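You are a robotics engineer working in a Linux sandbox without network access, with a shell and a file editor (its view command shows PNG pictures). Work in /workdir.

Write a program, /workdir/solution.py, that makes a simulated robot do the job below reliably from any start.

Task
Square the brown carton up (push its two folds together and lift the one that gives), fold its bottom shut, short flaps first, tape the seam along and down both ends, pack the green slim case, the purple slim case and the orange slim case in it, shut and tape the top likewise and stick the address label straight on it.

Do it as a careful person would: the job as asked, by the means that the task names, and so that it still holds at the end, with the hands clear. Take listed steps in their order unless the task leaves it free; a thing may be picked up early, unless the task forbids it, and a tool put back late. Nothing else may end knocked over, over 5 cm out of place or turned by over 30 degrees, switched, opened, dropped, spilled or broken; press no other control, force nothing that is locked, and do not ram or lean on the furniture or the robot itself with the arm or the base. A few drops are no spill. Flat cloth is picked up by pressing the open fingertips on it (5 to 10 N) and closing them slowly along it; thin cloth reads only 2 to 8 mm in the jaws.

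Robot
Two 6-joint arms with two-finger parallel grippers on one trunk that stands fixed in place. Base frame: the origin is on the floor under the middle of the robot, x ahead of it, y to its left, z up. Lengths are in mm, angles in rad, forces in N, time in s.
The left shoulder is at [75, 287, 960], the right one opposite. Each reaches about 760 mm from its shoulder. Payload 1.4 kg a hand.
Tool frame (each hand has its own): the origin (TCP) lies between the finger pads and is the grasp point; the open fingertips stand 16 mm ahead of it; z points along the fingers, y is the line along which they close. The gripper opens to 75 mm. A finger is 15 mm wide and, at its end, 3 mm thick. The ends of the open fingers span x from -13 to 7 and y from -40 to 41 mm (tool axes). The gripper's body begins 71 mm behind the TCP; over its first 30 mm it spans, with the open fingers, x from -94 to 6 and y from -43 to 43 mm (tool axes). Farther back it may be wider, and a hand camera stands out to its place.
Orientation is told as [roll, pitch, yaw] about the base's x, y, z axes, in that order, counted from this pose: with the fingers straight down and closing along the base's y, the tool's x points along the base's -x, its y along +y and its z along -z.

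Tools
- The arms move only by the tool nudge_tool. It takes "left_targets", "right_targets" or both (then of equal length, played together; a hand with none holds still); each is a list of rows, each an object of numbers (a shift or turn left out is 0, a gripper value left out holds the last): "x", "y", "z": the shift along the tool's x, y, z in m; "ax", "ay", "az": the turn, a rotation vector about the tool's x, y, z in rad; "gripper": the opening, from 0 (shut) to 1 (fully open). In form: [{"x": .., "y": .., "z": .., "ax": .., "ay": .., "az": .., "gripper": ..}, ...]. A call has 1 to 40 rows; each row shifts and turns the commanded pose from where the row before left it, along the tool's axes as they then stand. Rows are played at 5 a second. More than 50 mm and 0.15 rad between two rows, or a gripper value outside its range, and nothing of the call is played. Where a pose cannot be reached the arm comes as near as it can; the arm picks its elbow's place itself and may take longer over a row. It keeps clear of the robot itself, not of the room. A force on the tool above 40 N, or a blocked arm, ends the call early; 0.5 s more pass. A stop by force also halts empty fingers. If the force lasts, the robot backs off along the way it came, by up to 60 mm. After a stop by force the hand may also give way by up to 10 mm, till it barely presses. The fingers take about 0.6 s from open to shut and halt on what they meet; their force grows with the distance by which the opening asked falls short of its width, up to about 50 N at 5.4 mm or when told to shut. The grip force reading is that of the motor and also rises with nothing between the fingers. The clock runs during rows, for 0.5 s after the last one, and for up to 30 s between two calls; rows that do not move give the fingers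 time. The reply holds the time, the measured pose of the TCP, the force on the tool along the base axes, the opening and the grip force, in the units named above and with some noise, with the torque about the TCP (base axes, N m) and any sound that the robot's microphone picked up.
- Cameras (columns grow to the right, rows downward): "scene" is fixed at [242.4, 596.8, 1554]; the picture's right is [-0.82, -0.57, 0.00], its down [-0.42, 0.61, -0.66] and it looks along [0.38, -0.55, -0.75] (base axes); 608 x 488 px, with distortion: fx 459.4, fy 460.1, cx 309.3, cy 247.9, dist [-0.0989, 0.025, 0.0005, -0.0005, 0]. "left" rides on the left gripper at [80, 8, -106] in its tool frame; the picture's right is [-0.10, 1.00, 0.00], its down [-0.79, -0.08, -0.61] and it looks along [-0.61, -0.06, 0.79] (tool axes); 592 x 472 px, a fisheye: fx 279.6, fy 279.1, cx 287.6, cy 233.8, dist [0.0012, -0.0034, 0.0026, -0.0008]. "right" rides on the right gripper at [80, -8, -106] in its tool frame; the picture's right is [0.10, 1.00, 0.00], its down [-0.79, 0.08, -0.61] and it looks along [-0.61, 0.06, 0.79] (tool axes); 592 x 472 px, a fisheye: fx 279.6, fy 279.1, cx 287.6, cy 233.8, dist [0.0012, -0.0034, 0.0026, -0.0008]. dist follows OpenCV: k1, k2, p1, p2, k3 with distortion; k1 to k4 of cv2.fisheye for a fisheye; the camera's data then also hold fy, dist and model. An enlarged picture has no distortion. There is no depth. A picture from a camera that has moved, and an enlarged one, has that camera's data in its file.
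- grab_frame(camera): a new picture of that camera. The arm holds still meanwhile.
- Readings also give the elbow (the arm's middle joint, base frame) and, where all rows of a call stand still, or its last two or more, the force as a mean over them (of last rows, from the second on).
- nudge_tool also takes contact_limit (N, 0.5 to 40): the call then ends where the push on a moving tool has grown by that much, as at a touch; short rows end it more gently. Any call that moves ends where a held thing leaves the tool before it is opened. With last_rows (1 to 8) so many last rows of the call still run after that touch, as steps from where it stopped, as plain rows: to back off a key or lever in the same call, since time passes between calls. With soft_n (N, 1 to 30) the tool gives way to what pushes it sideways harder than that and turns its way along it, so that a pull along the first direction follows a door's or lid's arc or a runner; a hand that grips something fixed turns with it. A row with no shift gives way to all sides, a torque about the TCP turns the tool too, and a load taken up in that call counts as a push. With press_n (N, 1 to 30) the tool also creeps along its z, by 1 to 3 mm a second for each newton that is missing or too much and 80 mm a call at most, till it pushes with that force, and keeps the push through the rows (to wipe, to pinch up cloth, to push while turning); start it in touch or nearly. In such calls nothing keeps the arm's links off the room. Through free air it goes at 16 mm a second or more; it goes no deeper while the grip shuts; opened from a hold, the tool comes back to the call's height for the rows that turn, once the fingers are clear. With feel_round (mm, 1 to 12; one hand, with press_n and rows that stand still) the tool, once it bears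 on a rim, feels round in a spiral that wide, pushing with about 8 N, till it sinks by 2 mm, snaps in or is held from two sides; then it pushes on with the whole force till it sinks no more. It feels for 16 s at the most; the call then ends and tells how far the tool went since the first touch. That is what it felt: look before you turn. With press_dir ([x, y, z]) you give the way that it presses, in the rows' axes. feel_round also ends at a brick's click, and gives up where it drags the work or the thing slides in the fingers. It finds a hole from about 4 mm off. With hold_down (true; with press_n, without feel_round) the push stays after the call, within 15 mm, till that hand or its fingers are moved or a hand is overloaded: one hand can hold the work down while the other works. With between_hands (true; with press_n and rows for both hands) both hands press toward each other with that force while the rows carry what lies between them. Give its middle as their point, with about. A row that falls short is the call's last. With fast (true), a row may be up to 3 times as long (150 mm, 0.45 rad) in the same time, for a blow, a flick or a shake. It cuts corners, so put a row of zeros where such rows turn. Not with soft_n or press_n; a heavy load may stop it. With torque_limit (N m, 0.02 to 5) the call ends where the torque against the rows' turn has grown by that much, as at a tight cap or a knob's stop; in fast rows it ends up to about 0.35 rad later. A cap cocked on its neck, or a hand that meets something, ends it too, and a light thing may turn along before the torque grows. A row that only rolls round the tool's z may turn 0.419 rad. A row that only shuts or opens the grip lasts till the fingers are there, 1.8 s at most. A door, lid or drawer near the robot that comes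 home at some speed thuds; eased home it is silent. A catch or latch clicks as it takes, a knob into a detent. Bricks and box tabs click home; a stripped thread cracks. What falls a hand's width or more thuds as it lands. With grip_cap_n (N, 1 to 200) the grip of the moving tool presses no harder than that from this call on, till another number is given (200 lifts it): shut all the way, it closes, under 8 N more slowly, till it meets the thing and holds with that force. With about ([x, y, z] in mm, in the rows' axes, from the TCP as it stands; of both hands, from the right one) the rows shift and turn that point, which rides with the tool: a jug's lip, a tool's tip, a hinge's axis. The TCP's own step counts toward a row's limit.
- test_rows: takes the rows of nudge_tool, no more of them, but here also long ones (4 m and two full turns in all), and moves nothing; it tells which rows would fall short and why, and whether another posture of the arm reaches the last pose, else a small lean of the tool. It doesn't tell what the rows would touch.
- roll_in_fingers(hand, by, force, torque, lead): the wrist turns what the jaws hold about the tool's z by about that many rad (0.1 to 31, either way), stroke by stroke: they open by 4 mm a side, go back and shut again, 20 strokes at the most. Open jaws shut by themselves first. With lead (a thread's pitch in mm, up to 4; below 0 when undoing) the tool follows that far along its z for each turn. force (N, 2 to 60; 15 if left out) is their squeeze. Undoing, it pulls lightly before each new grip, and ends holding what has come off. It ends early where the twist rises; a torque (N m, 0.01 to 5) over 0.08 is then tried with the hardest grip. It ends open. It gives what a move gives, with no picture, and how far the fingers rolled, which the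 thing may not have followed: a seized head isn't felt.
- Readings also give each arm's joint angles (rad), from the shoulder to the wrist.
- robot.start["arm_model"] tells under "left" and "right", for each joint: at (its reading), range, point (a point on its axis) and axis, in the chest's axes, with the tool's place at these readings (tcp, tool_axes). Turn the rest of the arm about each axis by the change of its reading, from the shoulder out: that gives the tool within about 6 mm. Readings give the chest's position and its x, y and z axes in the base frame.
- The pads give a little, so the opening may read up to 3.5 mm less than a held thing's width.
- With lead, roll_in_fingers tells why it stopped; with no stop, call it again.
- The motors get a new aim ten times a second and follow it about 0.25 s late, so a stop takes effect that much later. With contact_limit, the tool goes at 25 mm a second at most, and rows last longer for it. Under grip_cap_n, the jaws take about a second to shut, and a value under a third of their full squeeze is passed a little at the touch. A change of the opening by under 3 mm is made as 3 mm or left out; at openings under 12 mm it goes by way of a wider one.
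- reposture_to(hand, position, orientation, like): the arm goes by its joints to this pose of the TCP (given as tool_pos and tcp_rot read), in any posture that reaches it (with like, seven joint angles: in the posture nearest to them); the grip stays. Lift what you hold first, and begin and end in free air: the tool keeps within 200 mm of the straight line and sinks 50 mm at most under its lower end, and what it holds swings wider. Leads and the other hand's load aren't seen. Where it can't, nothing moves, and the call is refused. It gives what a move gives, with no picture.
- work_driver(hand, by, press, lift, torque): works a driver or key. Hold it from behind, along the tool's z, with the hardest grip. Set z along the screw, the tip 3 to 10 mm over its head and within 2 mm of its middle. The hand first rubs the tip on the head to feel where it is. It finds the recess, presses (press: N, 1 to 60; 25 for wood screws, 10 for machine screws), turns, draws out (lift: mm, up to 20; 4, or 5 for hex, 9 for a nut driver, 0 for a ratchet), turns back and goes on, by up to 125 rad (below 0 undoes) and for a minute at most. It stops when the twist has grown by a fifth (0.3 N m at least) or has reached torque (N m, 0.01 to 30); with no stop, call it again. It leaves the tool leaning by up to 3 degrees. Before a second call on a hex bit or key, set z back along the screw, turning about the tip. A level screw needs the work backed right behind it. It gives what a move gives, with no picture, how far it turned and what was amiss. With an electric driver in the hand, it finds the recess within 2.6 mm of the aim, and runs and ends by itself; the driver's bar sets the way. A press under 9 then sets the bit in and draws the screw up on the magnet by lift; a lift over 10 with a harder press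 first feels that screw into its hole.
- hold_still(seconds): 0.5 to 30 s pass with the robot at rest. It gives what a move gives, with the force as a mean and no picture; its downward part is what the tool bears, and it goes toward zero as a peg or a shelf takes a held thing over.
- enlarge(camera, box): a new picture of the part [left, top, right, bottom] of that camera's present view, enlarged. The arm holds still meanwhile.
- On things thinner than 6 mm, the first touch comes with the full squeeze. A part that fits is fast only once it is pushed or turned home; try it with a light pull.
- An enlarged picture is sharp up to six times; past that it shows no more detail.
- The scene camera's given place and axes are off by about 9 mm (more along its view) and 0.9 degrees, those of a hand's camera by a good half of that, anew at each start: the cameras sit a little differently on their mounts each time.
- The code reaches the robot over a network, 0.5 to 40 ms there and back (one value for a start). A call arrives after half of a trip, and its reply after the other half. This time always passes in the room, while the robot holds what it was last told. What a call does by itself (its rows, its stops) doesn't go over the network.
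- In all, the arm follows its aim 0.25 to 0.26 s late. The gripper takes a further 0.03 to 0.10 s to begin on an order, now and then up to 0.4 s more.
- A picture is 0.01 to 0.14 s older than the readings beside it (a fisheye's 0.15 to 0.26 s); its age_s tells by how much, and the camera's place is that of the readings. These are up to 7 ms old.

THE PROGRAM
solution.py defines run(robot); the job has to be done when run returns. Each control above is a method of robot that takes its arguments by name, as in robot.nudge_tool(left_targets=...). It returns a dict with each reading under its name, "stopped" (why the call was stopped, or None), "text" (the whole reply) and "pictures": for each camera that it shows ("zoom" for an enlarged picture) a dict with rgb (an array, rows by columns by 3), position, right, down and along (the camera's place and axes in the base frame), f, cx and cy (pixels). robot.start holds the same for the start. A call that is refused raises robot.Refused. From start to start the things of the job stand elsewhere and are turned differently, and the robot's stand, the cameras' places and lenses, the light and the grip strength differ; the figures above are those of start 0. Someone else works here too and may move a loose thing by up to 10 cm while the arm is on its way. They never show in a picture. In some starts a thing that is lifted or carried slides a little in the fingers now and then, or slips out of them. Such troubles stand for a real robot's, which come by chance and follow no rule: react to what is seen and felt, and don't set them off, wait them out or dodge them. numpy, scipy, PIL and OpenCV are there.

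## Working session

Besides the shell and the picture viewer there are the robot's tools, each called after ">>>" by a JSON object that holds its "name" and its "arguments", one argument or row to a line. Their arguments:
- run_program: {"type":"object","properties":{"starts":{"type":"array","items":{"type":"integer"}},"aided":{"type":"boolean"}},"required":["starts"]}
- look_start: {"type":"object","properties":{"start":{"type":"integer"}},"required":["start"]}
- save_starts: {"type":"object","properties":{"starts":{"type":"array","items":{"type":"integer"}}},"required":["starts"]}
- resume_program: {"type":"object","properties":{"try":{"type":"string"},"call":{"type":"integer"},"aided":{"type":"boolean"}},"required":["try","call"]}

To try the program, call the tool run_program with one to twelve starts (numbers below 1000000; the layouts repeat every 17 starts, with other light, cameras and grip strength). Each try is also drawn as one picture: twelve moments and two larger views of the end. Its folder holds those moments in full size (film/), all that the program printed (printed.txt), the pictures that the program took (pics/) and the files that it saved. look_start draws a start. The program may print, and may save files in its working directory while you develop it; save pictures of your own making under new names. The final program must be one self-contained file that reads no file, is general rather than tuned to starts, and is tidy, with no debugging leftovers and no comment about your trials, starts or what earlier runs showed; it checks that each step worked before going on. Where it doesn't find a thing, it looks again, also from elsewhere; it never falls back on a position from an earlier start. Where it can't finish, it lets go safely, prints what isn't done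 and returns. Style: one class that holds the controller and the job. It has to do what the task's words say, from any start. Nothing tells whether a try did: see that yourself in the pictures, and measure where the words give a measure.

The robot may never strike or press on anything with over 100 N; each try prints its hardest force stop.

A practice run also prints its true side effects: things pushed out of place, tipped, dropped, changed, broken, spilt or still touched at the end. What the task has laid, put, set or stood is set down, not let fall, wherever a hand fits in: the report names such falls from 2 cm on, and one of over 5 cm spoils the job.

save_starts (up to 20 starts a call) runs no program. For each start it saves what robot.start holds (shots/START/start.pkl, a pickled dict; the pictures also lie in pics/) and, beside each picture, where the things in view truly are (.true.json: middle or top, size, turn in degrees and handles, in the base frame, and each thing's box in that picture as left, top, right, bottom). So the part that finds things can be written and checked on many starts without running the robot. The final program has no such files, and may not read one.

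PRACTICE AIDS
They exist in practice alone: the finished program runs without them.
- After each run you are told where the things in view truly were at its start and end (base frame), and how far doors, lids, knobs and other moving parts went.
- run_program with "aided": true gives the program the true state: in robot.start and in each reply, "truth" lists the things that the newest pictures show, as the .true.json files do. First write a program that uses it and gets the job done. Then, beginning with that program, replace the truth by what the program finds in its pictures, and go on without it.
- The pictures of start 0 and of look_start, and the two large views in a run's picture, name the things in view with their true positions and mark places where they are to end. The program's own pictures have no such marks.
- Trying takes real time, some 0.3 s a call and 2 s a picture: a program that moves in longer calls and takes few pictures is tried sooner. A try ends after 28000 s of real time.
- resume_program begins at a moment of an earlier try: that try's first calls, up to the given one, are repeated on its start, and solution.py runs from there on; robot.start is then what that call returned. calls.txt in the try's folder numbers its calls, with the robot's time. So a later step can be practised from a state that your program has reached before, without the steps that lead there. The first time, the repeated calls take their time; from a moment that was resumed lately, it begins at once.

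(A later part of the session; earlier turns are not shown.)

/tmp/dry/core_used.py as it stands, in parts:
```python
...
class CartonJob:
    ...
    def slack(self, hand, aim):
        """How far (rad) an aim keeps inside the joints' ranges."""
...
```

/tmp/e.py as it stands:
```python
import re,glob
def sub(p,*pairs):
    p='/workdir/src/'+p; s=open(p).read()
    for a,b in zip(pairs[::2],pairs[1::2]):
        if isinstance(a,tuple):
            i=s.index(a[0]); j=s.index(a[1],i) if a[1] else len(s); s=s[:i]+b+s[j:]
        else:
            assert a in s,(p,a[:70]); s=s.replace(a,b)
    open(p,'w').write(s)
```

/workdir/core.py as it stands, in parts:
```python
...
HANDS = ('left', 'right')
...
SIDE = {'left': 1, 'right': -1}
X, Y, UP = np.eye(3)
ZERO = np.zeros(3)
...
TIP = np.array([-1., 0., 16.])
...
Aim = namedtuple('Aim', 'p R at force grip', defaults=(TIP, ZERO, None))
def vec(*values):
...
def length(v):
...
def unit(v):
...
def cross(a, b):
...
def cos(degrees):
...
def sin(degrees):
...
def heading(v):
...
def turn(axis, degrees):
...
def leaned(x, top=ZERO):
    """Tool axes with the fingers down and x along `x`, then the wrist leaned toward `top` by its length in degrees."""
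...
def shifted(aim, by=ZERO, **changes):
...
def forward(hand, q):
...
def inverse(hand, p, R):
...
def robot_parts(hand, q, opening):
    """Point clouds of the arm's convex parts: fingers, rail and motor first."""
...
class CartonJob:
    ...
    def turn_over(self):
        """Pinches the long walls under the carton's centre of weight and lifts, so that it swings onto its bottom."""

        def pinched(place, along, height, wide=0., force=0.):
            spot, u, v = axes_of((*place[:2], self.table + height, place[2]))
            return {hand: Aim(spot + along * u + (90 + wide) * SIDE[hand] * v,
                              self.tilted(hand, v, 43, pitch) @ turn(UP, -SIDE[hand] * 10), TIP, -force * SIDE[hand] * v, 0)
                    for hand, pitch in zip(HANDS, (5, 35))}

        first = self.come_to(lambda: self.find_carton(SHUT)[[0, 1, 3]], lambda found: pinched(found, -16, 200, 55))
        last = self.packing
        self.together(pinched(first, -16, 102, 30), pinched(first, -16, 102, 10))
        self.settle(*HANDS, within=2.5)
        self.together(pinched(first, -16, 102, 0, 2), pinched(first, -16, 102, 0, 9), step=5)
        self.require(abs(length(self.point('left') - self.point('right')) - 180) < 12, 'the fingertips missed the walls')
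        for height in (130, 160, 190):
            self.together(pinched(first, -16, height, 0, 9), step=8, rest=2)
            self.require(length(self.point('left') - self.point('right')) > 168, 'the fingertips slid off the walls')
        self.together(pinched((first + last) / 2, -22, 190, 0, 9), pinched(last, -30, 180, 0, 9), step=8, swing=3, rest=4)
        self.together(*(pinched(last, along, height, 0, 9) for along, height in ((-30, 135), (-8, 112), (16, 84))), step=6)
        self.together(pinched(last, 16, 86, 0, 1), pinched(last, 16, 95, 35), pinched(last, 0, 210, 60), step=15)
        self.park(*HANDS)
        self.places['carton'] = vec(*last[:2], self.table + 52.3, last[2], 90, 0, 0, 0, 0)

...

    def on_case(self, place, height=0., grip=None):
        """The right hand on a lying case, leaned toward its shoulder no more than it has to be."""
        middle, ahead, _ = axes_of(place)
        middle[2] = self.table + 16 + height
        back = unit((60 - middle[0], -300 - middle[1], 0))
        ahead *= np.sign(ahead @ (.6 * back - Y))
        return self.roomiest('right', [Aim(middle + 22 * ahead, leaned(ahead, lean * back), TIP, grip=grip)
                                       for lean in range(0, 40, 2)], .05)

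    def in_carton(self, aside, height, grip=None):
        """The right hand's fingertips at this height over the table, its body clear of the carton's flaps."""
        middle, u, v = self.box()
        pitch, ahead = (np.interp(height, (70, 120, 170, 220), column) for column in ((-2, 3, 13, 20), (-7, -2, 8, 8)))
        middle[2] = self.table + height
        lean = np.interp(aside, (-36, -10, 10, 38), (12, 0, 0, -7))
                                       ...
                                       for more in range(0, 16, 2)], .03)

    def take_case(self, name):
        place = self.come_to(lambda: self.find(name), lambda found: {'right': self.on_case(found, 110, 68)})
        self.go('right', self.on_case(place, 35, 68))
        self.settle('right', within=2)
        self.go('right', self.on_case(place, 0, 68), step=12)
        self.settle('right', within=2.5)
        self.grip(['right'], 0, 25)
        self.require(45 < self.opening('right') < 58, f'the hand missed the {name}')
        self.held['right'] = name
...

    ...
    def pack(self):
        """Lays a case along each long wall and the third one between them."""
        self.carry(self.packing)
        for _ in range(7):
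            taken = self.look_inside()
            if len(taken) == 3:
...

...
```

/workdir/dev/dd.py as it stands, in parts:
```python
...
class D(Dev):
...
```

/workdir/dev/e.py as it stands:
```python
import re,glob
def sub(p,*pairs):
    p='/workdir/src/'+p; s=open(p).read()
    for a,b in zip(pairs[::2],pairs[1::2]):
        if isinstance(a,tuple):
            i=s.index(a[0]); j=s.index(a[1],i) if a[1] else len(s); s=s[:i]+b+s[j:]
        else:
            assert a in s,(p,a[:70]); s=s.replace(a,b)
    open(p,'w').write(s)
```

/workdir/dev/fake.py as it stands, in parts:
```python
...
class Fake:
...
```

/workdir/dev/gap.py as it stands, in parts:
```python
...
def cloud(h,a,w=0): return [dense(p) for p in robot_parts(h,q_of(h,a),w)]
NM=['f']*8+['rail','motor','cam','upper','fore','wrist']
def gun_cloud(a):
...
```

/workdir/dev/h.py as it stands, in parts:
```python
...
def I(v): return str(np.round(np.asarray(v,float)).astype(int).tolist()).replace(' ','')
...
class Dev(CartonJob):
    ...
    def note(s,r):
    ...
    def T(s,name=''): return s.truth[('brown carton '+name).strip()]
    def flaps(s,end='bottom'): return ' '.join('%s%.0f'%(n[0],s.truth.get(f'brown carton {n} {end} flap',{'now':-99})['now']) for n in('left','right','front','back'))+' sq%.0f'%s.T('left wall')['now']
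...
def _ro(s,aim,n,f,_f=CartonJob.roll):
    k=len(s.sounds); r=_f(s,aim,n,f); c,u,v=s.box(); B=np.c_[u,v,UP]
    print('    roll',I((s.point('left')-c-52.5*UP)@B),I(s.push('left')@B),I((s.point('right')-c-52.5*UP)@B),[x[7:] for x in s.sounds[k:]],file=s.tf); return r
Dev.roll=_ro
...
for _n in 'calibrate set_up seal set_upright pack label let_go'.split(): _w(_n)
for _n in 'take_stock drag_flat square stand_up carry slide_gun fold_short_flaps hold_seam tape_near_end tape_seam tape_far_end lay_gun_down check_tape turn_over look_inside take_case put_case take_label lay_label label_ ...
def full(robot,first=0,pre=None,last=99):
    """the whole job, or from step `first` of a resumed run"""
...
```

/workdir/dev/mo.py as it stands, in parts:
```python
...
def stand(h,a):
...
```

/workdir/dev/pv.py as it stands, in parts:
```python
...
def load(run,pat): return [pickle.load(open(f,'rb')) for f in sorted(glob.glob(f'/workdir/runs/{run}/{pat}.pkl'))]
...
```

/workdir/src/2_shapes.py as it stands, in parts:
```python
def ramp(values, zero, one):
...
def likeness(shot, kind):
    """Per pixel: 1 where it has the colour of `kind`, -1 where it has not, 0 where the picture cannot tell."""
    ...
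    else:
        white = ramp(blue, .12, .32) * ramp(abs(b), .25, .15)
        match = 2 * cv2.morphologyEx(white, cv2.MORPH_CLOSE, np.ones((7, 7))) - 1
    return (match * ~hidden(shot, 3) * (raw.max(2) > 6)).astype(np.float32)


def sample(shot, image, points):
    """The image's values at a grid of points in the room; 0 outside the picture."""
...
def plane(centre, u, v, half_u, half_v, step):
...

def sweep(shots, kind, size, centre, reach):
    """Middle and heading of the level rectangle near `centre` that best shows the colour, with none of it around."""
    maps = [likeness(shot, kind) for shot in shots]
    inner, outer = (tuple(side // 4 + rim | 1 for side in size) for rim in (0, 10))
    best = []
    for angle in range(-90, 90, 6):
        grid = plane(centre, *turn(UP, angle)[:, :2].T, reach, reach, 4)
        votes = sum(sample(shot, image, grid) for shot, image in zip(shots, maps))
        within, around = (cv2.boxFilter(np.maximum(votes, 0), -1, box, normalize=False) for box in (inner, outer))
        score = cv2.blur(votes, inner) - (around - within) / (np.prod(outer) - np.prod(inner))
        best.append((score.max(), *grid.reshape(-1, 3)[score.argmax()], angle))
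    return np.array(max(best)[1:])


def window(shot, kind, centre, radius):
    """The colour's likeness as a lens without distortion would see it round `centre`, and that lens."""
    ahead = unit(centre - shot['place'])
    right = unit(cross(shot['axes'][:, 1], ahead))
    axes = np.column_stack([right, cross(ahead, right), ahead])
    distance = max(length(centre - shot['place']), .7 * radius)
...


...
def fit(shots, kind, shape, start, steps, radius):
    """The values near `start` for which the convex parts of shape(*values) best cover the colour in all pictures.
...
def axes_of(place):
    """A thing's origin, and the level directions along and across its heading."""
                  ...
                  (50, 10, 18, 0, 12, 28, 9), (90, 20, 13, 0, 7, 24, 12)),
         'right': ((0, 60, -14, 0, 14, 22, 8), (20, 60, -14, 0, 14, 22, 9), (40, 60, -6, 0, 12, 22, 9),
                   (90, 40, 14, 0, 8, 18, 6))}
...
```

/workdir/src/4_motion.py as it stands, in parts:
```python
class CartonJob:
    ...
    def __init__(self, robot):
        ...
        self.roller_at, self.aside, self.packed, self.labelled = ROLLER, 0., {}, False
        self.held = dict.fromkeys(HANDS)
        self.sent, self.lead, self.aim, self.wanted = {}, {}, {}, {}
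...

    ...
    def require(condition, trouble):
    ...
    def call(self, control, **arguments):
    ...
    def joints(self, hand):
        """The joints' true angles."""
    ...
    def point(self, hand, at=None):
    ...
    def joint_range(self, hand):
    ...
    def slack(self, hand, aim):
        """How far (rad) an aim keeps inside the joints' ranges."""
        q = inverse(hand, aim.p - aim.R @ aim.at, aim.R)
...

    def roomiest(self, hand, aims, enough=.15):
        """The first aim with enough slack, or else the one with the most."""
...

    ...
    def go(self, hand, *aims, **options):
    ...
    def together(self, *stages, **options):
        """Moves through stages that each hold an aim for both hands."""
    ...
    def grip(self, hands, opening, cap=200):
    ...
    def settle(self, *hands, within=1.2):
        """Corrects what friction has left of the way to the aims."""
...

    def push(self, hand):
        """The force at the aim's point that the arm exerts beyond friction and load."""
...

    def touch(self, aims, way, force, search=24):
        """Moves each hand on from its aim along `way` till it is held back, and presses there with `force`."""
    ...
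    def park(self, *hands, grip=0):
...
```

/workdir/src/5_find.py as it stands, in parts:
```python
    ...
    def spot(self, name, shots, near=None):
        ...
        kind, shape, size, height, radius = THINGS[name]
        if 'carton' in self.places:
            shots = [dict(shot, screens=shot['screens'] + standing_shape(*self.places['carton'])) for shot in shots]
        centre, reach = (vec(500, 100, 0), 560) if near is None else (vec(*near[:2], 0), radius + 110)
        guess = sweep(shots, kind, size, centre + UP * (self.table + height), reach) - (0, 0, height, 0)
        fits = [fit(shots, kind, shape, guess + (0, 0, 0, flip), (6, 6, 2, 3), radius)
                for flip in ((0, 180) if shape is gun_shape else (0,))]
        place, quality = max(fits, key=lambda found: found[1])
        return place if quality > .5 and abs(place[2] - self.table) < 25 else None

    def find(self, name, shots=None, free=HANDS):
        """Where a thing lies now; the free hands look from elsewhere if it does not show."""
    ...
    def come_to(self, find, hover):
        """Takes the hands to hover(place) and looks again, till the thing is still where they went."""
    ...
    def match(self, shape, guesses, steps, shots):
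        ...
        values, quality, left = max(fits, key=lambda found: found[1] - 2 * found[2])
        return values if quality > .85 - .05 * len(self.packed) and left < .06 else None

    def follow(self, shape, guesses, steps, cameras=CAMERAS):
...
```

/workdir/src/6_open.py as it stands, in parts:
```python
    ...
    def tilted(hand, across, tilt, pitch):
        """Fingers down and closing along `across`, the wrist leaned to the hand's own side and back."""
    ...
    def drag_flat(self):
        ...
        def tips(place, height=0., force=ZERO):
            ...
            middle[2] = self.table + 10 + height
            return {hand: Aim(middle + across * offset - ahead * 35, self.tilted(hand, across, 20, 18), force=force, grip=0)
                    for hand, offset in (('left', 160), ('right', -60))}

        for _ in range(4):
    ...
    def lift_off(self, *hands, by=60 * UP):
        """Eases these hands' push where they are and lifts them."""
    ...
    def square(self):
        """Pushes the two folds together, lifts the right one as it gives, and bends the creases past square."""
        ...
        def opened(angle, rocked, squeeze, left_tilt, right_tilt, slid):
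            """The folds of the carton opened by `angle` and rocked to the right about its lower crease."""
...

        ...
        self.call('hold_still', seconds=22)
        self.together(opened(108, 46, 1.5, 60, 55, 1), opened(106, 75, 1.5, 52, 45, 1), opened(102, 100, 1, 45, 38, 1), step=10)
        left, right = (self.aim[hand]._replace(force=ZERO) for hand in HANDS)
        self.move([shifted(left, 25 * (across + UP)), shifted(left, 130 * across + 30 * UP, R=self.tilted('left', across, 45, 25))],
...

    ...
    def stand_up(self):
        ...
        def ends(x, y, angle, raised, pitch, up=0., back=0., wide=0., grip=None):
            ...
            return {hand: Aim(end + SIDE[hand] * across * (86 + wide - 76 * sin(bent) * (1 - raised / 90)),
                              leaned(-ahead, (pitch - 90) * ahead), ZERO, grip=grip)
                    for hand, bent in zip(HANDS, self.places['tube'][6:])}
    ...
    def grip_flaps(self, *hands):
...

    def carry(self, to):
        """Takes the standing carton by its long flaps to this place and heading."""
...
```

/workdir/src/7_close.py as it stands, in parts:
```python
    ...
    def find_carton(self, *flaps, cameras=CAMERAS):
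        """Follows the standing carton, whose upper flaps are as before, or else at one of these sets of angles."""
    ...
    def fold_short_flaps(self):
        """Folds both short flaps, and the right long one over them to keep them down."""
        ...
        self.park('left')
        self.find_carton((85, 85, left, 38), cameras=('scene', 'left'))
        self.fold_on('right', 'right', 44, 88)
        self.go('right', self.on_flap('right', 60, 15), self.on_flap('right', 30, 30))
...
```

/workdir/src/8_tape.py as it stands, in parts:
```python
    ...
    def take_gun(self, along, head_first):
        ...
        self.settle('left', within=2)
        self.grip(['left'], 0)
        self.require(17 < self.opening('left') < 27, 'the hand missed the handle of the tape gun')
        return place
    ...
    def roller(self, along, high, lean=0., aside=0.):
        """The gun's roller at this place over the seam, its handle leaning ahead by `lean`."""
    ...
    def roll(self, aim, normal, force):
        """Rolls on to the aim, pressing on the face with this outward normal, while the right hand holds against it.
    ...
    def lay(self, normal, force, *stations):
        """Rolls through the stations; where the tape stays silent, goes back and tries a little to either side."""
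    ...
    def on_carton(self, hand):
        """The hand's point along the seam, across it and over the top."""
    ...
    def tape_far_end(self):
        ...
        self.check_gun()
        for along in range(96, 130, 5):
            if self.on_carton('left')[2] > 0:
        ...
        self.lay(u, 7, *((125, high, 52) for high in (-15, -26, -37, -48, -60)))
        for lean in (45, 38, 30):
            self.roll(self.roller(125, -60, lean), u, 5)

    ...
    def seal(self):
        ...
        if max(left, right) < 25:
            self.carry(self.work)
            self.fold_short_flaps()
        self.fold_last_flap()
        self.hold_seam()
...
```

```bash
cd /workdir; sed -i "s/'upper','fore','wrist'\]/'upper','fore','wrist','bend']/" dev/gap.py; dev/py dev/t2.py
```

```text
far 0/0.18 0/0.18 4/0.16 4/0.16 0/0.19 0/0.19 4/0.19 4/0.19 [[114, 90, 66, 43, 29, 23, 24, 31], [58, 57, 54, 47, 36, 30, 28, 26], [33, 32, 28, 26, 26, 25, 28, 32]]
near 0/0.23 0/0.54 0/0.17 0/0.48 0/0.16 0/0.47 4/0.19 0/0.42 [[85, 64, 42, 21, 7, 2, 2, 1], [27, 25, 21, 19, 18, 18, 18, 7], [70, 70, 69, 67, 66, 63, 60, 60]]
left 4/0.17 4/0.17 4/0.03 8/0.19 -4/0.15 0/0.26 -12/-0.12 -4/0.11 []
right 0/0.21 0/0.21 4/0.21 4/0.21 -4/0.33 0/0.40 0/0.32 0/0.32 []
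far 0/0.16 0/0.16 8/0.24 8/0.24 0/0.18 0/0.18 4/0.17 4/0.17 [[106, 85, 61, 40, 25, 14, 24, 31], [56, 55, 51, 46, 37, 33, 28, 26], [28, 27, 26, 25, 24, 24, 29, 32]]
near 0/0.18 0/0.49 4/0.18 0/0.42 4/0.20 0/0.41 8/0.22 0/0.36 [[79, 59, 36, 13, 2, 0, 1, 1], [22, 20, 19, 19, 18, 18, 18, 6], [68, 68, 67, 67, 66, 65, 60, 60]]
left 8/0.23 8/0.23 8/0.13 8/0.16 -4/0.15 0/0.24 -8/0.01 -4/0.09 []
```

```bash
cd /workdir/dev; python3 - <<'E'
from e import *
sub('2_shapes.py',
"""    else:
        white = ramp""","""    elif kind == 'dark':
        match = 2 * ramp(np.maximum(red, green), -.45, -.8) - 1
    else:
        white = ramp""",
('def sweep(','def window('),'''def sweep(shots, kind, size, centre, reach):
    """Middle and heading of the level rectangle near `centre` that best shows the colour, with none of it around.

    What is white has to be framed by the dark feeder as well.
    """
    maps = [likeness(shot, kind) for shot in shots]
    frames = [likeness(shot, 'dark') if kind == 'white' else -np.maximum(image, 0) for shot, image in zip(shots, maps)]
    inner, outer = (tuple(side // 4 + rim | 1 for side in size) for rim in (0, 10))
    best = []
    for angle in range(-90, 90, 6):
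        grid = plane(centre, *turn(UP, angle)[:, :2].T, reach, reach, 4)
        votes, frame = (sum(sample(shot, image, grid) for shot, image in zip(shots, images)) for images in (maps, frames))
        within, around = (cv2.boxFilter(frame, -1, box, normalize=False) for box in (inner, outer))
        score = cv2.blur(votes, inner) + (around - within) / (np.prod(outer) - np.prod(inner))
        best.append((score.max(), *grid.reshape(-1, 3)[score.argmax()], angle))
    return np.array(max(best)[1:])


''',
('FOLDS = ',"         'right': "),'''FOLDS = {'far': ((0, -10, 11, 15, 10, 34, 9), (12, -10, 11, 15, 10, 32, 9), (45, -10, 11, 15, 10, 26, 7),
                 (75, -10, 14, 15, 10, 22, 5), (90, -10, 32, 13, 9, 22, 5), (120, -10, 47, 9, 6, 22, 5)),
         'near': ((0, -12, 12, 18, -18, 34, 9), (12, -12, 12, 18, -18, 32, 9), (45, -12, 13, 18, -18, 26, 7),
                  (70, -12, 17, 18, -18, 22, 5), (85, -12, 22, 18, -18, 22, 6), (110, -12, 22, 18, -18, 22, 10)),
         'left': ((0, 0, 13, 0, 18, 32, 11), (12, 0, 13, 0, 18, 32, 11), (30, 5, 13, 0, 15, 30, 9),
                  (50, 10, 13, 0, 12, 28, 9), (90, 20, 13, 0, 7, 24, 12)),
''')
sub('4_motion.py',
"self.held = dict.fromkeys(HANDS)","self.held, self.screens = dict.fromkeys(HANDS), []",
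('        """How far (rad) an aim keeps','    def roomiest'),'''        """How far (rad) an aim keeps inside the joints' ranges, or its camera (per 200 mm) from the robot's stand."""
        q = inverse(hand, aim.p - aim.R @ aim.at, aim.R)
        low, high = self.joint_range(hand)
        camera = aim.p + aim.R @ (vec(85, 0, -126) - aim.at)
        return min((q - low).min(), (high - q).min(), max(camera[0] - 190, camera[2] - 868) / 200)

    @staticmethod
    def meets(hand, aim, place, low, high):
        """Whether the arm at this aim reaches into a box, whose corners are given in the frame of `place`."""
        points = np.vstack(robot_parts(hand, inverse(hand, aim.p - aim.R @ aim.at, aim.R), aim.grip or 0))
        local = (points - place[:3]) @ turn(UP, place[3])
        return ((local > low) & (local < high)).all(1).any()

''')
sub('5_find.py',
('        if \'carton\' in self.places:\n            shots =','        centre, reach'),'''        shots = [dict(shot, screens=shot['screens'] + self.screens) for shot in shots]
''',
('        fits = [fit(shots, kind, shape, guess +','        place, quality'),'''        flips = (0,) if shape is not gun_shape else (0, 180) if near is None else (180 * (cos(guess[3] - near[3]) < 0),)
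        fits = [fit(shots, kind, shape, guess + (0, 0, 0, flip), (6, 6, 2, 3), radius) for flip in flips]
''',
"        return values if quality > .85 - .05 * len(self.packed) and left < .06 else None\n",
'''        if quality < .85 - .05 * len(self.packed) or left > .06:
            return None
        self.screens = shape(*values)
        return values
''')
sub('6_open.py',
"""            return {hand: Aim(middle + across * offset - ahead * 35, self.tilted(hand, across, 20, 18), force=force, grip=0)
                    for hand, offset in (('left', 160), ('right', -60))}
""","""            return {hand: self.roomiest(hand, [Aim(middle + across * offset - ahead * 35, self.tilted(hand, across, 20, pitch),
                                                   force=force, grip=0) for pitch in range(18, -20, -3)])
                    for hand, offset in (('left', 160), ('right', -60))}
""",
"        self.together(opened(108, 46, 1.5, 60, 55, 1), opened(106, 75, 1.5, 52, 45, 1), opened(102, 100, 1, 45, 38, 1), step=10)\n",
"""        self.together(*(opened(*stage, 1) for stage in ((125, 64, 3, 58, 55), (121, 78, 3, 54, 50), (113, 92, 2, 49, 43),
                                                        (103, 101, 1, 45, 38))), step=7)
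""",
"""                              leaned(-ahead, (pitch - 90) * ahead), ZERO, grip=grip)""",
"""                              turn(UP, 6 * (hand == 'right')) @ leaned(-ahead, (pitch - 90) * ahead), ZERO, grip=grip)""",
('    def carry(self, to):',None),'''    def bring(self, to):
        """Moves the standing carton to this place and heading."""
        for _ in range(4):
            place = self.find_carton()
            if length(place[:2] - to[:2]) < 14 and abs(place[3] - to[2]) < 4:
                return
            (self.carry if max(place[7:]) < 25 else self.shove)(to)
            self.park(*HANDS)
            self.places['carton'][[0, 1, 3]] = to
        raise RuntimeError('the carton could not be set in its place')

    def carry(self, to):
        """Carries the carton by its upright long flaps."""

        def ends(place, up=0., grip=None):
            middle, u, v = axes_of(place)
            tops = {hand: middle - 15 * u + SIDE[hand] * v * (86 - 74 * sin(bent)) + UP * (50.5 + 74 * cos(bent) + up)
                    for hand, bent in zip(HANDS, place[7:])}
            return {hand: Aim(top, leaned(-u, -35 * u + 3 * SIDE[hand] * v), ZERO, grip=grip) for hand, top in tops.items()}

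        place = self.come_to(self.find_carton, lambda found: ends(found, 65, 44))
        goal = np.r_[to[:2], place[2], to[2], place[4:]]
        self.together(ends(place, 35), ends(place), step=12)
        self.grip_flaps(*HANDS)
        self.together(ends(place, 10), *(ends(place + share * (goal - place), 10) for share in (.33, .67, 1)), step=12)
        self.settle(*HANDS, within=3)
        self.together(ends(goal, -1), step=6)
        self.grip(HANDS, 40)
        self.together(ends(goal, 60))

    def pinched(self, place, along, height, wide=0., force=0.):
        """Both closed fingertips on the long walls of the carton at this place and heading."""
        spot, u, v = axes_of((*place[:2], self.table + height, place[2]))
        return {hand: Aim(spot + along * u + (90 + wide) * SIDE[hand] * v,
                          self.tilted(hand, v, 43, pitch) @ turn(UP, -SIDE[hand] * 10), TIP, -force * SIDE[hand] * v, 0)
                for hand, pitch in zip(HANDS, (5, 35))}

    def shove(self, to):
        """Slides the carton between two fingertips; its folded flaps keep it square."""
        height = self.places['carton'][2] - self.table + 20
        first = self.come_to(lambda: self.find_carton()[[0, 1, 3]], lambda found: self.pinched(found, 0, height + 90, 55))
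        self.together(self.pinched(first, 0, height, 30), self.pinched(first, 0, height, 10))
        self.settle(*HANDS, within=2.5)
        self.together(*(self.pinched(first + share * (to - first), 0, height, 0, 3.5) for share in (0, .33, .67, 1)), step=6, swing=2)
        self.together(self.pinched(to, 0, height), self.pinched(to, 0, height + 8, 35), self.pinched(to, 0, height + 100, 60), step=15)
''')
sub('7_close.py',"""        self.find_carton((85, 85, left, 38), cameras=('scene', 'left'))
""","")
sub('8_tape.py',
("        for along in range(96, 130, 5):","        for lean in (45, 38, 30):"),'''        for along in range(96, 140, 5):
            if self.on_carton('left')[2] > 0:
                self.roll(self.roller(along, 12, 52), UP, 9)
        self.go('left', self.roller(142, -36, 52), step=6)
        self.settle('left', within=3)
        self.touch({'left': self.roller(132, -36, 52)}, -u, 3, 34)
        for self.aside in self.aside + vec(0, 9, -9):
            if any(self.roll(self.roller(125, high, 52), u, 8) for high in range(-36, -3, 4) if self.on_carton('left')[2] < -15):
                break
            self.roll(self.roller(125, -36, 52), u, 2)
        self.lay(u, 8, *((125, high, 52) for high in (-30, -40, -50, -62)))
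''',
"self.roller(125, -60, lean)","self.roller(125, -62, lean)",
"""            self.carry(self.work)
            self.fold_short_flaps()
""","""            self.bring(self.work)
            self.fold_short_flaps()
        self.bring(self.work)
""")
sub('90_pack.py',
("\n        def pinched(place","        first = self.come_to"),"        pinched = self.pinched\n",
("    def on_case(self","    def in_carton"),'''    def on_case(self, place, height=0., grip=None, along=22, least=0):
        """The right hand on a lying case, leaned toward its shoulder no more than it has to be."""
        middle, ahead, _ = axes_of(place)
        middle[2] = self.table + 16 + height
        back = unit((60 - middle[0], -300 - middle[1], 0))
        ahead *= np.sign(ahead @ (.6 * back - Y))
        return self.roomiest('right', [Aim(middle + along * ahead, leaned(ahead, lean * back), TIP, grip=grip)
                                       for lean in range(least, 46, 2)], .05)

    def is_at_hand(self, place):
        """Whether the upright hand reaches a case here, clear of the carton and of the label's feeder."""
        aim = self.on_case(place, 0, 68)
        return not (aim.R[2, 2] > -cos(7) or self.meets('right', aim, self.places['carton'], (-122, -97, -99), (122, 97, 145))
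                    or self.meets('right', aim, self.places['address label'], (-63, -65, 0), (99, 65, 86)))

    def draw_case(self, name):
        """Draws a case toward the right shoulder by one fingertip."""

        def on_top(place, height=0.):
            return self.on_case(place, 22 + height, 0, 0, 16)

        place = self.come_to(lambda: self.find(name), lambda found: {'right': on_top(found, 90)})
        back = vec(60 - place[0], -300 - place[1], 0, 0)
        self.go('right', on_top(place, 12))
        self.settle('right', within=3)
        self.touch({'right': on_top(place, 2)}, -UP, 5)
        self.places[name] = place + unit(back) * np.clip(length(back) - 470, 45, 90)
        goal = on_top(self.places[name], self.point('right')[2] - self.table - 38)
        self.go('right', shifted(goal, force=2 * unit(back)[:3] - 5 * UP), step=8)
        self.lift_off('right', by=100 * UP)
        self.park('right')

''',
"""    def take_case(self, name):
        place =""","""    def take_case(self, name):
        for _ in range(4):
            if self.is_at_hand(self.find(name)):
                break
            self.draw_case(name)
        place =""",
"""        self.go('right', self.on_case(place, 35, 68))
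""","""        self.require(self.is_at_hand(place), f'the {name} lies out of reach')
        self.go('right', self.on_case(place, 35, 68))
""",
"""        self.grip(['right'], 0, 25)
""","""        self.require(self.has_arrived('right'), f'the hand did not get down round the {name}')
        self.grip(['right'], 0, 25)
""",
"        self.carry(self.packing)\n","        self.bring(self.packing)\n        self.find('address label')\n")
sub('4_motion.py',"    def push(self, hand):",'''    def has_arrived(self, hand):
        return length(self.point(hand) - self.aim[hand].p) < 7

    def push(self, hand):''')
sub('8_tape.py',"""        self.grip(['left'], 0)
""","""        self.require(self.has_arrived('left'), 'the hand did not get down round the handle of the tape gun')
        self.grip(['left'], 0)
""")
E
python3 - <<'E'
s=open('/workdir/dev/h.py').read()
s=s.replace("""    print('    roll',I((s.point('left')-c-52.5*UP)@B),I(s.push('left')@B),I((s.point('right')-c-52.5*UP)@B),[x[7:] for x in s.sounds[k:]],file=s.tf); return r""",
"""    snd=[x[7:] for x in s.sounds[k:]]
    print('    roll',I((s.point('left')-c-52.5*UP)@B),I(s.push('left')@B),I((s.point('right')-c-52.5*UP)@B),snd,troller(s) if s.truth and DEEP[0] and (n[2]<.5 or s.on_carton('left')[0]>80) else '',file=s.tf); return r
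DEEP=[0]
def troller(s):
    s.note(s.call('grab_frame',camera='scene')); t=s.fresh.get('red tape gun')
    if not t or 'centre' not in t: return '?'
    try:
        z=forward('left',s.joints('left'))[1][:,2]; a=unit(vec(*t['centre'])-t['handles'][0]); b=unit(cross(z,a)); x=a*cos(9.7)+b*sin(9.7); y=cross(z,x); p=vec(*t['centre'])+141.5*x+50.5*y
        f,k,l,r=(vec(*s.T(n)['centre']) for n in('','back wall','left wall','right wall')); c=(f+k+l+r)/4; v=unit(f-k); v*=np.sign(v[1]); u=unit(l-r); u*=np.sign(u[0]); w=cross(u,v)
        return 'T'+I((p-c-52.5*w)@np.c_[u,v,w])+' tilt%.0f'%np.degrees(u[2])
    except Exception as e: return repr(e)""")
s=s.replace("stand_up carry slide_gun","stand_up carry shove draw_case slide_gun")
open('/workdir/dev/h.py','w').write(s)
E
cat build.py; python3 build.py; cat > t3.py <<'E'
import sys,pickle,glob,core; sys.modules["core_used"]=core
from core import *
for d in sorted(glob.glob('/workdir/runs/098_*')):
    sh=[pickle.load(open(f,'rb')) for f in sorted(glob.glob(d+'/p0*.pkl'))[:3]]
    t={k:v for s in sh for k,v in s['truth'].items()}['address label']
    g=sweep(sh,'white',(114,76),vec(500,100,737+75),560)-(0,0,75,0); p,q=fit(sh,'white',label_shape,g,(6,6,2,3),110)
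    print(d[-8:],g.round(),p.round(),round(q,2),t['centre'],t['yaw']+90)
E
./py t3.py
```

```text
import glob
open('/workdir/core.py','w').write(''.join(open(f).read() for f in sorted(glob.glob('/workdir/src/[0-9]*.py'))))
8_start0 [ 80. 228. 737. -90.] [ 62. 228. 741. -93.] 0.0 [705.0, -180.0, 815.0] 0.0
_start10 [ 620. -274.  737.    6.] [ 617. -273.  740.    8.] 0.79 [625.0, -260.0, 815.0] 7.0
_start13 [ 85. 223. 737. -36.] [ 64. 181. 739. -51.] -0.0 [626.0, -148.0, 815.0] 0.0
8_start2 [ 541. -181.  737.  -24.] [ 540. -183.  738.  -21.] 0.77 [542.0, -159.0, 815.0] -17.0
8_start5 [ 577. -190.  737.   36.] [ 579. -191.  738.   34.] 0.98 [595.0, -196.0, 815.0] 34.0
8_start7 [ 536. -228.  737.    0.] [ 541. -233.  732.    0.] 0.81 [555.0, -230.0, 815.0] 0.0
```

```bash
cd /workdir/dev; python3 - <<'E'
from e import *
sub('2_shapes.py',"""        best.append((score.max()""","""        score[(grid[..., 0] < 190) & (abs(grid[..., 1]) < 420)] = -9
        best.append((score.max()""")
E
python3 build.py; ./py t3.py; cat > ../solution.py <<'E'
import sys; sys.path.insert(0,'/workdir/dev')
from h import *
DEEP[0]=1
def run(robot): full(robot)
E
cat > t4.py <<'E'
from dd import *
import json
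for k in range(17):
    T={t['name']:t for f in('scene','left','right') for t in json.load(open(f'/workdir/shots/{k}/pics/000_{f}.true.json'))['things']}
    s=D(Fake(k)); L=T['address label']; s.places['address label']=vec(*L['centre'][:2],740,L['yaw']+90); s.places['carton']=vec(400,35,792,0,90,0,0,0,0); o=[]
    for n in('green','purple','orange'):
        t=T[n+' slim case']; p=vec(*t['centre'][:2],740,t['yaw']); i=0
        while not s.is_at_hand(p) and i<5:
            b=vec(60-p[0],-300-p[1],0,0); a=s.on_case(p,22,0,0,16); o.append('[lean%.0f m%.2f]'%(np.degrees(np.arccos(-a.R[2,2])),s.slack('right',a))); p=p+unit(b)*np.clip(length(b)-470,45,90); i+=1
        o.append('%s%d m%.2f'%(n[0],i,s.slack('right',s.on_case(p))))
    print(k,*o)
E
./py t4.py
```

```text
8_start0 [  43. -443.  737.   12.] [  31. -449.  739.   12.] -0.0 [705.0, -180.0, 815.0] 0.0
_start10 [ 620. -274.  737.    6.] [ 617. -273.  740.    8.] 0.79 [625.0, -260.0, 815.0] 7.0
_start13 [ 621. -129.  737.    6.] [ 627. -138.  733.    2.] 0.91 [626.0, -148.0, 815.0] 0.0
8_start2 [ 541. -181.  737.  -24.] [ 540. -183.  738.  -21.] 0.77 [542.0, -159.0, 815.0] -17.0
8_start5 [ 577. -190.  737.   36.] [ 579. -191.  738.   34.] 0.98 [595.0, -196.0, 815.0] 34.0
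8_start7 [ 536. -228.  737.    0.] [ 541. -233.  732.    0.] 0.81 [555.0, -230.0, 815.0] 0.0
0 g0 m0.28 p0 m0.58 [lean16 m0.39] o1 m0.52
1 g0 m0.28 p0 m0.65 [lean16 m0.59] o1 m0.53
2 g0 m0.47 p0 m0.81 [lean16 m0.95] o1 m0.89
3 g0 m0.62 p0 m0.55 [lean16 m0.42] o1 m0.48
4 g0 m0.64 p0 m0.85 [lean16 m0.83] o1 m0.77
5 g0 m0.69 p0 m0.83 [lean16 m0.84] o1 m0.75
6 g0 m0.41 p0 m0.66 [lean16 m0.91] o1 m0.63
7 g0 m0.39 p0 m0.77 [lean16 m0.76] o1 m0.71
8 [lean16 m0.58] [lean16 m0.60] [lean16 m0.50] g3 m0.54 [lean16 m0.41] [lean16 m0.42] [lean16 m0.44] [lean16 m0.46] [lean16 m0.45] p5 m0.40 [lean28 m0.19] [lean16 m0.62] [lean16 m0.71] [lean16 m0.53] [lean16 m0.34] o5 m0.20
9 g0 m0.76 p0 m0.41 o0 m0.18
10 g0 m0.59 p0 m0.65 [lean16 m0.67] o1 m0.62
11 g0 m0.61 p0 m0.74 [lean16 m0.79] o1 m0.63
12 g0 m0.61 p0 m0.81 [lean16 m0.90] o1 m0.67
13 g0 m0.44 p0 m0.66 [lean16 m0.77] o1 m0.57
14 g0 m0.81 p0 m0.57 [lean16 m0.66] o1 m0.62
15 g0 m0.50 p0 m0.72 [lean38 m0.08] [lean18 m0.20] [lean16 m0.76] [lean16 m0.77] [lean16 m0.78] o5 m0.73
16 g0 m0.75 p0 m0.69 [lean16 m0.70] o1 m0.65
```

```bash
cd /workdir/dev; cat > t5.py <<'E'
import sys,pickle,glob,core; sys.modules["core_used"]=core
from core import *
o=[]
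for d in ('0','10','2'):
    sh=[pickle.load(open(f,'rb')) for f in sorted(glob.glob(f'/workdir/runs/098_start{d}/p0*.pkl'))[:3]]
    t={k:v for s in sh for k,v in s['truth'].items()}['address label']; row=[]
    g=plane(vec(*t['centre'])-(10,0,5),X,Y,100,100,1)
    for s in sh:
        row.append(np.dstack([sample(s,s['rgb'][:,:,k].astype(np.float32),g) for k in(2,1,0)]))
        row.append(np.dstack([127+127*sample(s,likeness(s,k),g) for k in('dark','white','white')]))
    o.append(np.hstack(row))
cv2.imwrite('/workdir/dev/a.png',np.vstack(o).astype(np.uint8))
E
./py t5.py
```

```text
(no output)
```

View /workdir/dev/a.png

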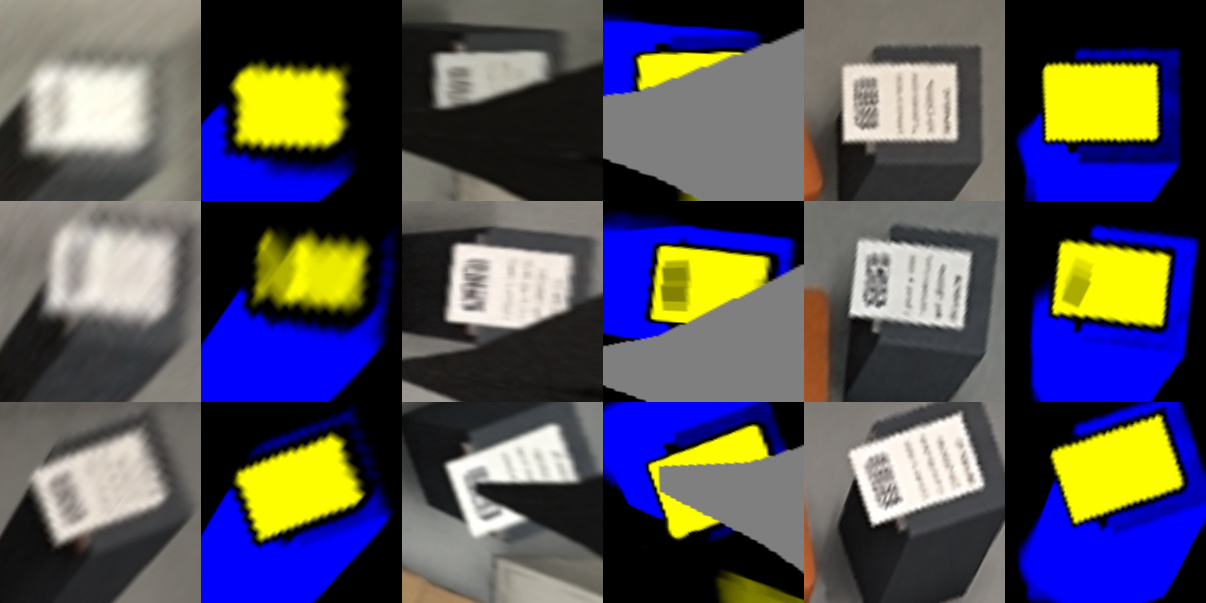

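```bash
cd /workdir/dev; python3 - <<'E'
from e import *
sub('2_shapes.py',"match = 2 * ramp(np.maximum(red, green), -.45, -.8) - 1","match = ramp(np.maximum(red, green), -.15, -.4)",
"frames = [likeness(shot, 'dark') if kind == 'white' else -np.maximum(image, 0) for shot, image in zip(shots, maps)]",
"frames = [(kind == 'white') * likeness(shot, 'dark') / 2 - np.maximum(image, 0) for shot, image in zip(shots, maps)]",
"        score[(grid[..., 0] < 190) & (abs(grid[..., 1]) < 420)] = -9\n","        score[(grid[..., 0] < 190) & (abs(grid[..., 1]) < 480)] = -9\n")
E
python3 build.py; ./py t3.py
```

```text
8_start0 [ 688. -176.  737.    0.] [ 693. -183.  731.    0.] 0.96 [705.0, -180.0, 815.0] 0.0
_start10 [ 620. -274.  737.    6.] [ 617. -273.  740.    8.] 0.79 [625.0, -260.0, 815.0] 7.0
_start13 [ 624. -132.  737.    0.] [ 626. -136.  734.    3.] 0.89 [626.0, -148.0, 815.0] 0.0
8_start2 [ 541. -181.  737.  -24.] [ 540. -183.  738.  -21.] 0.77 [542.0, -159.0, 815.0] -17.0
8_start5 [ 580. -193.  737.   36.] [ 579. -191.  738.   34.] 0.98 [595.0, -196.0, 815.0] 34.0
8_start7 [ 536. -228.  737.    0.] [ 541. -233.  732.    0.] 0.81 [555.0, -230.0, 815.0] 0.0
```

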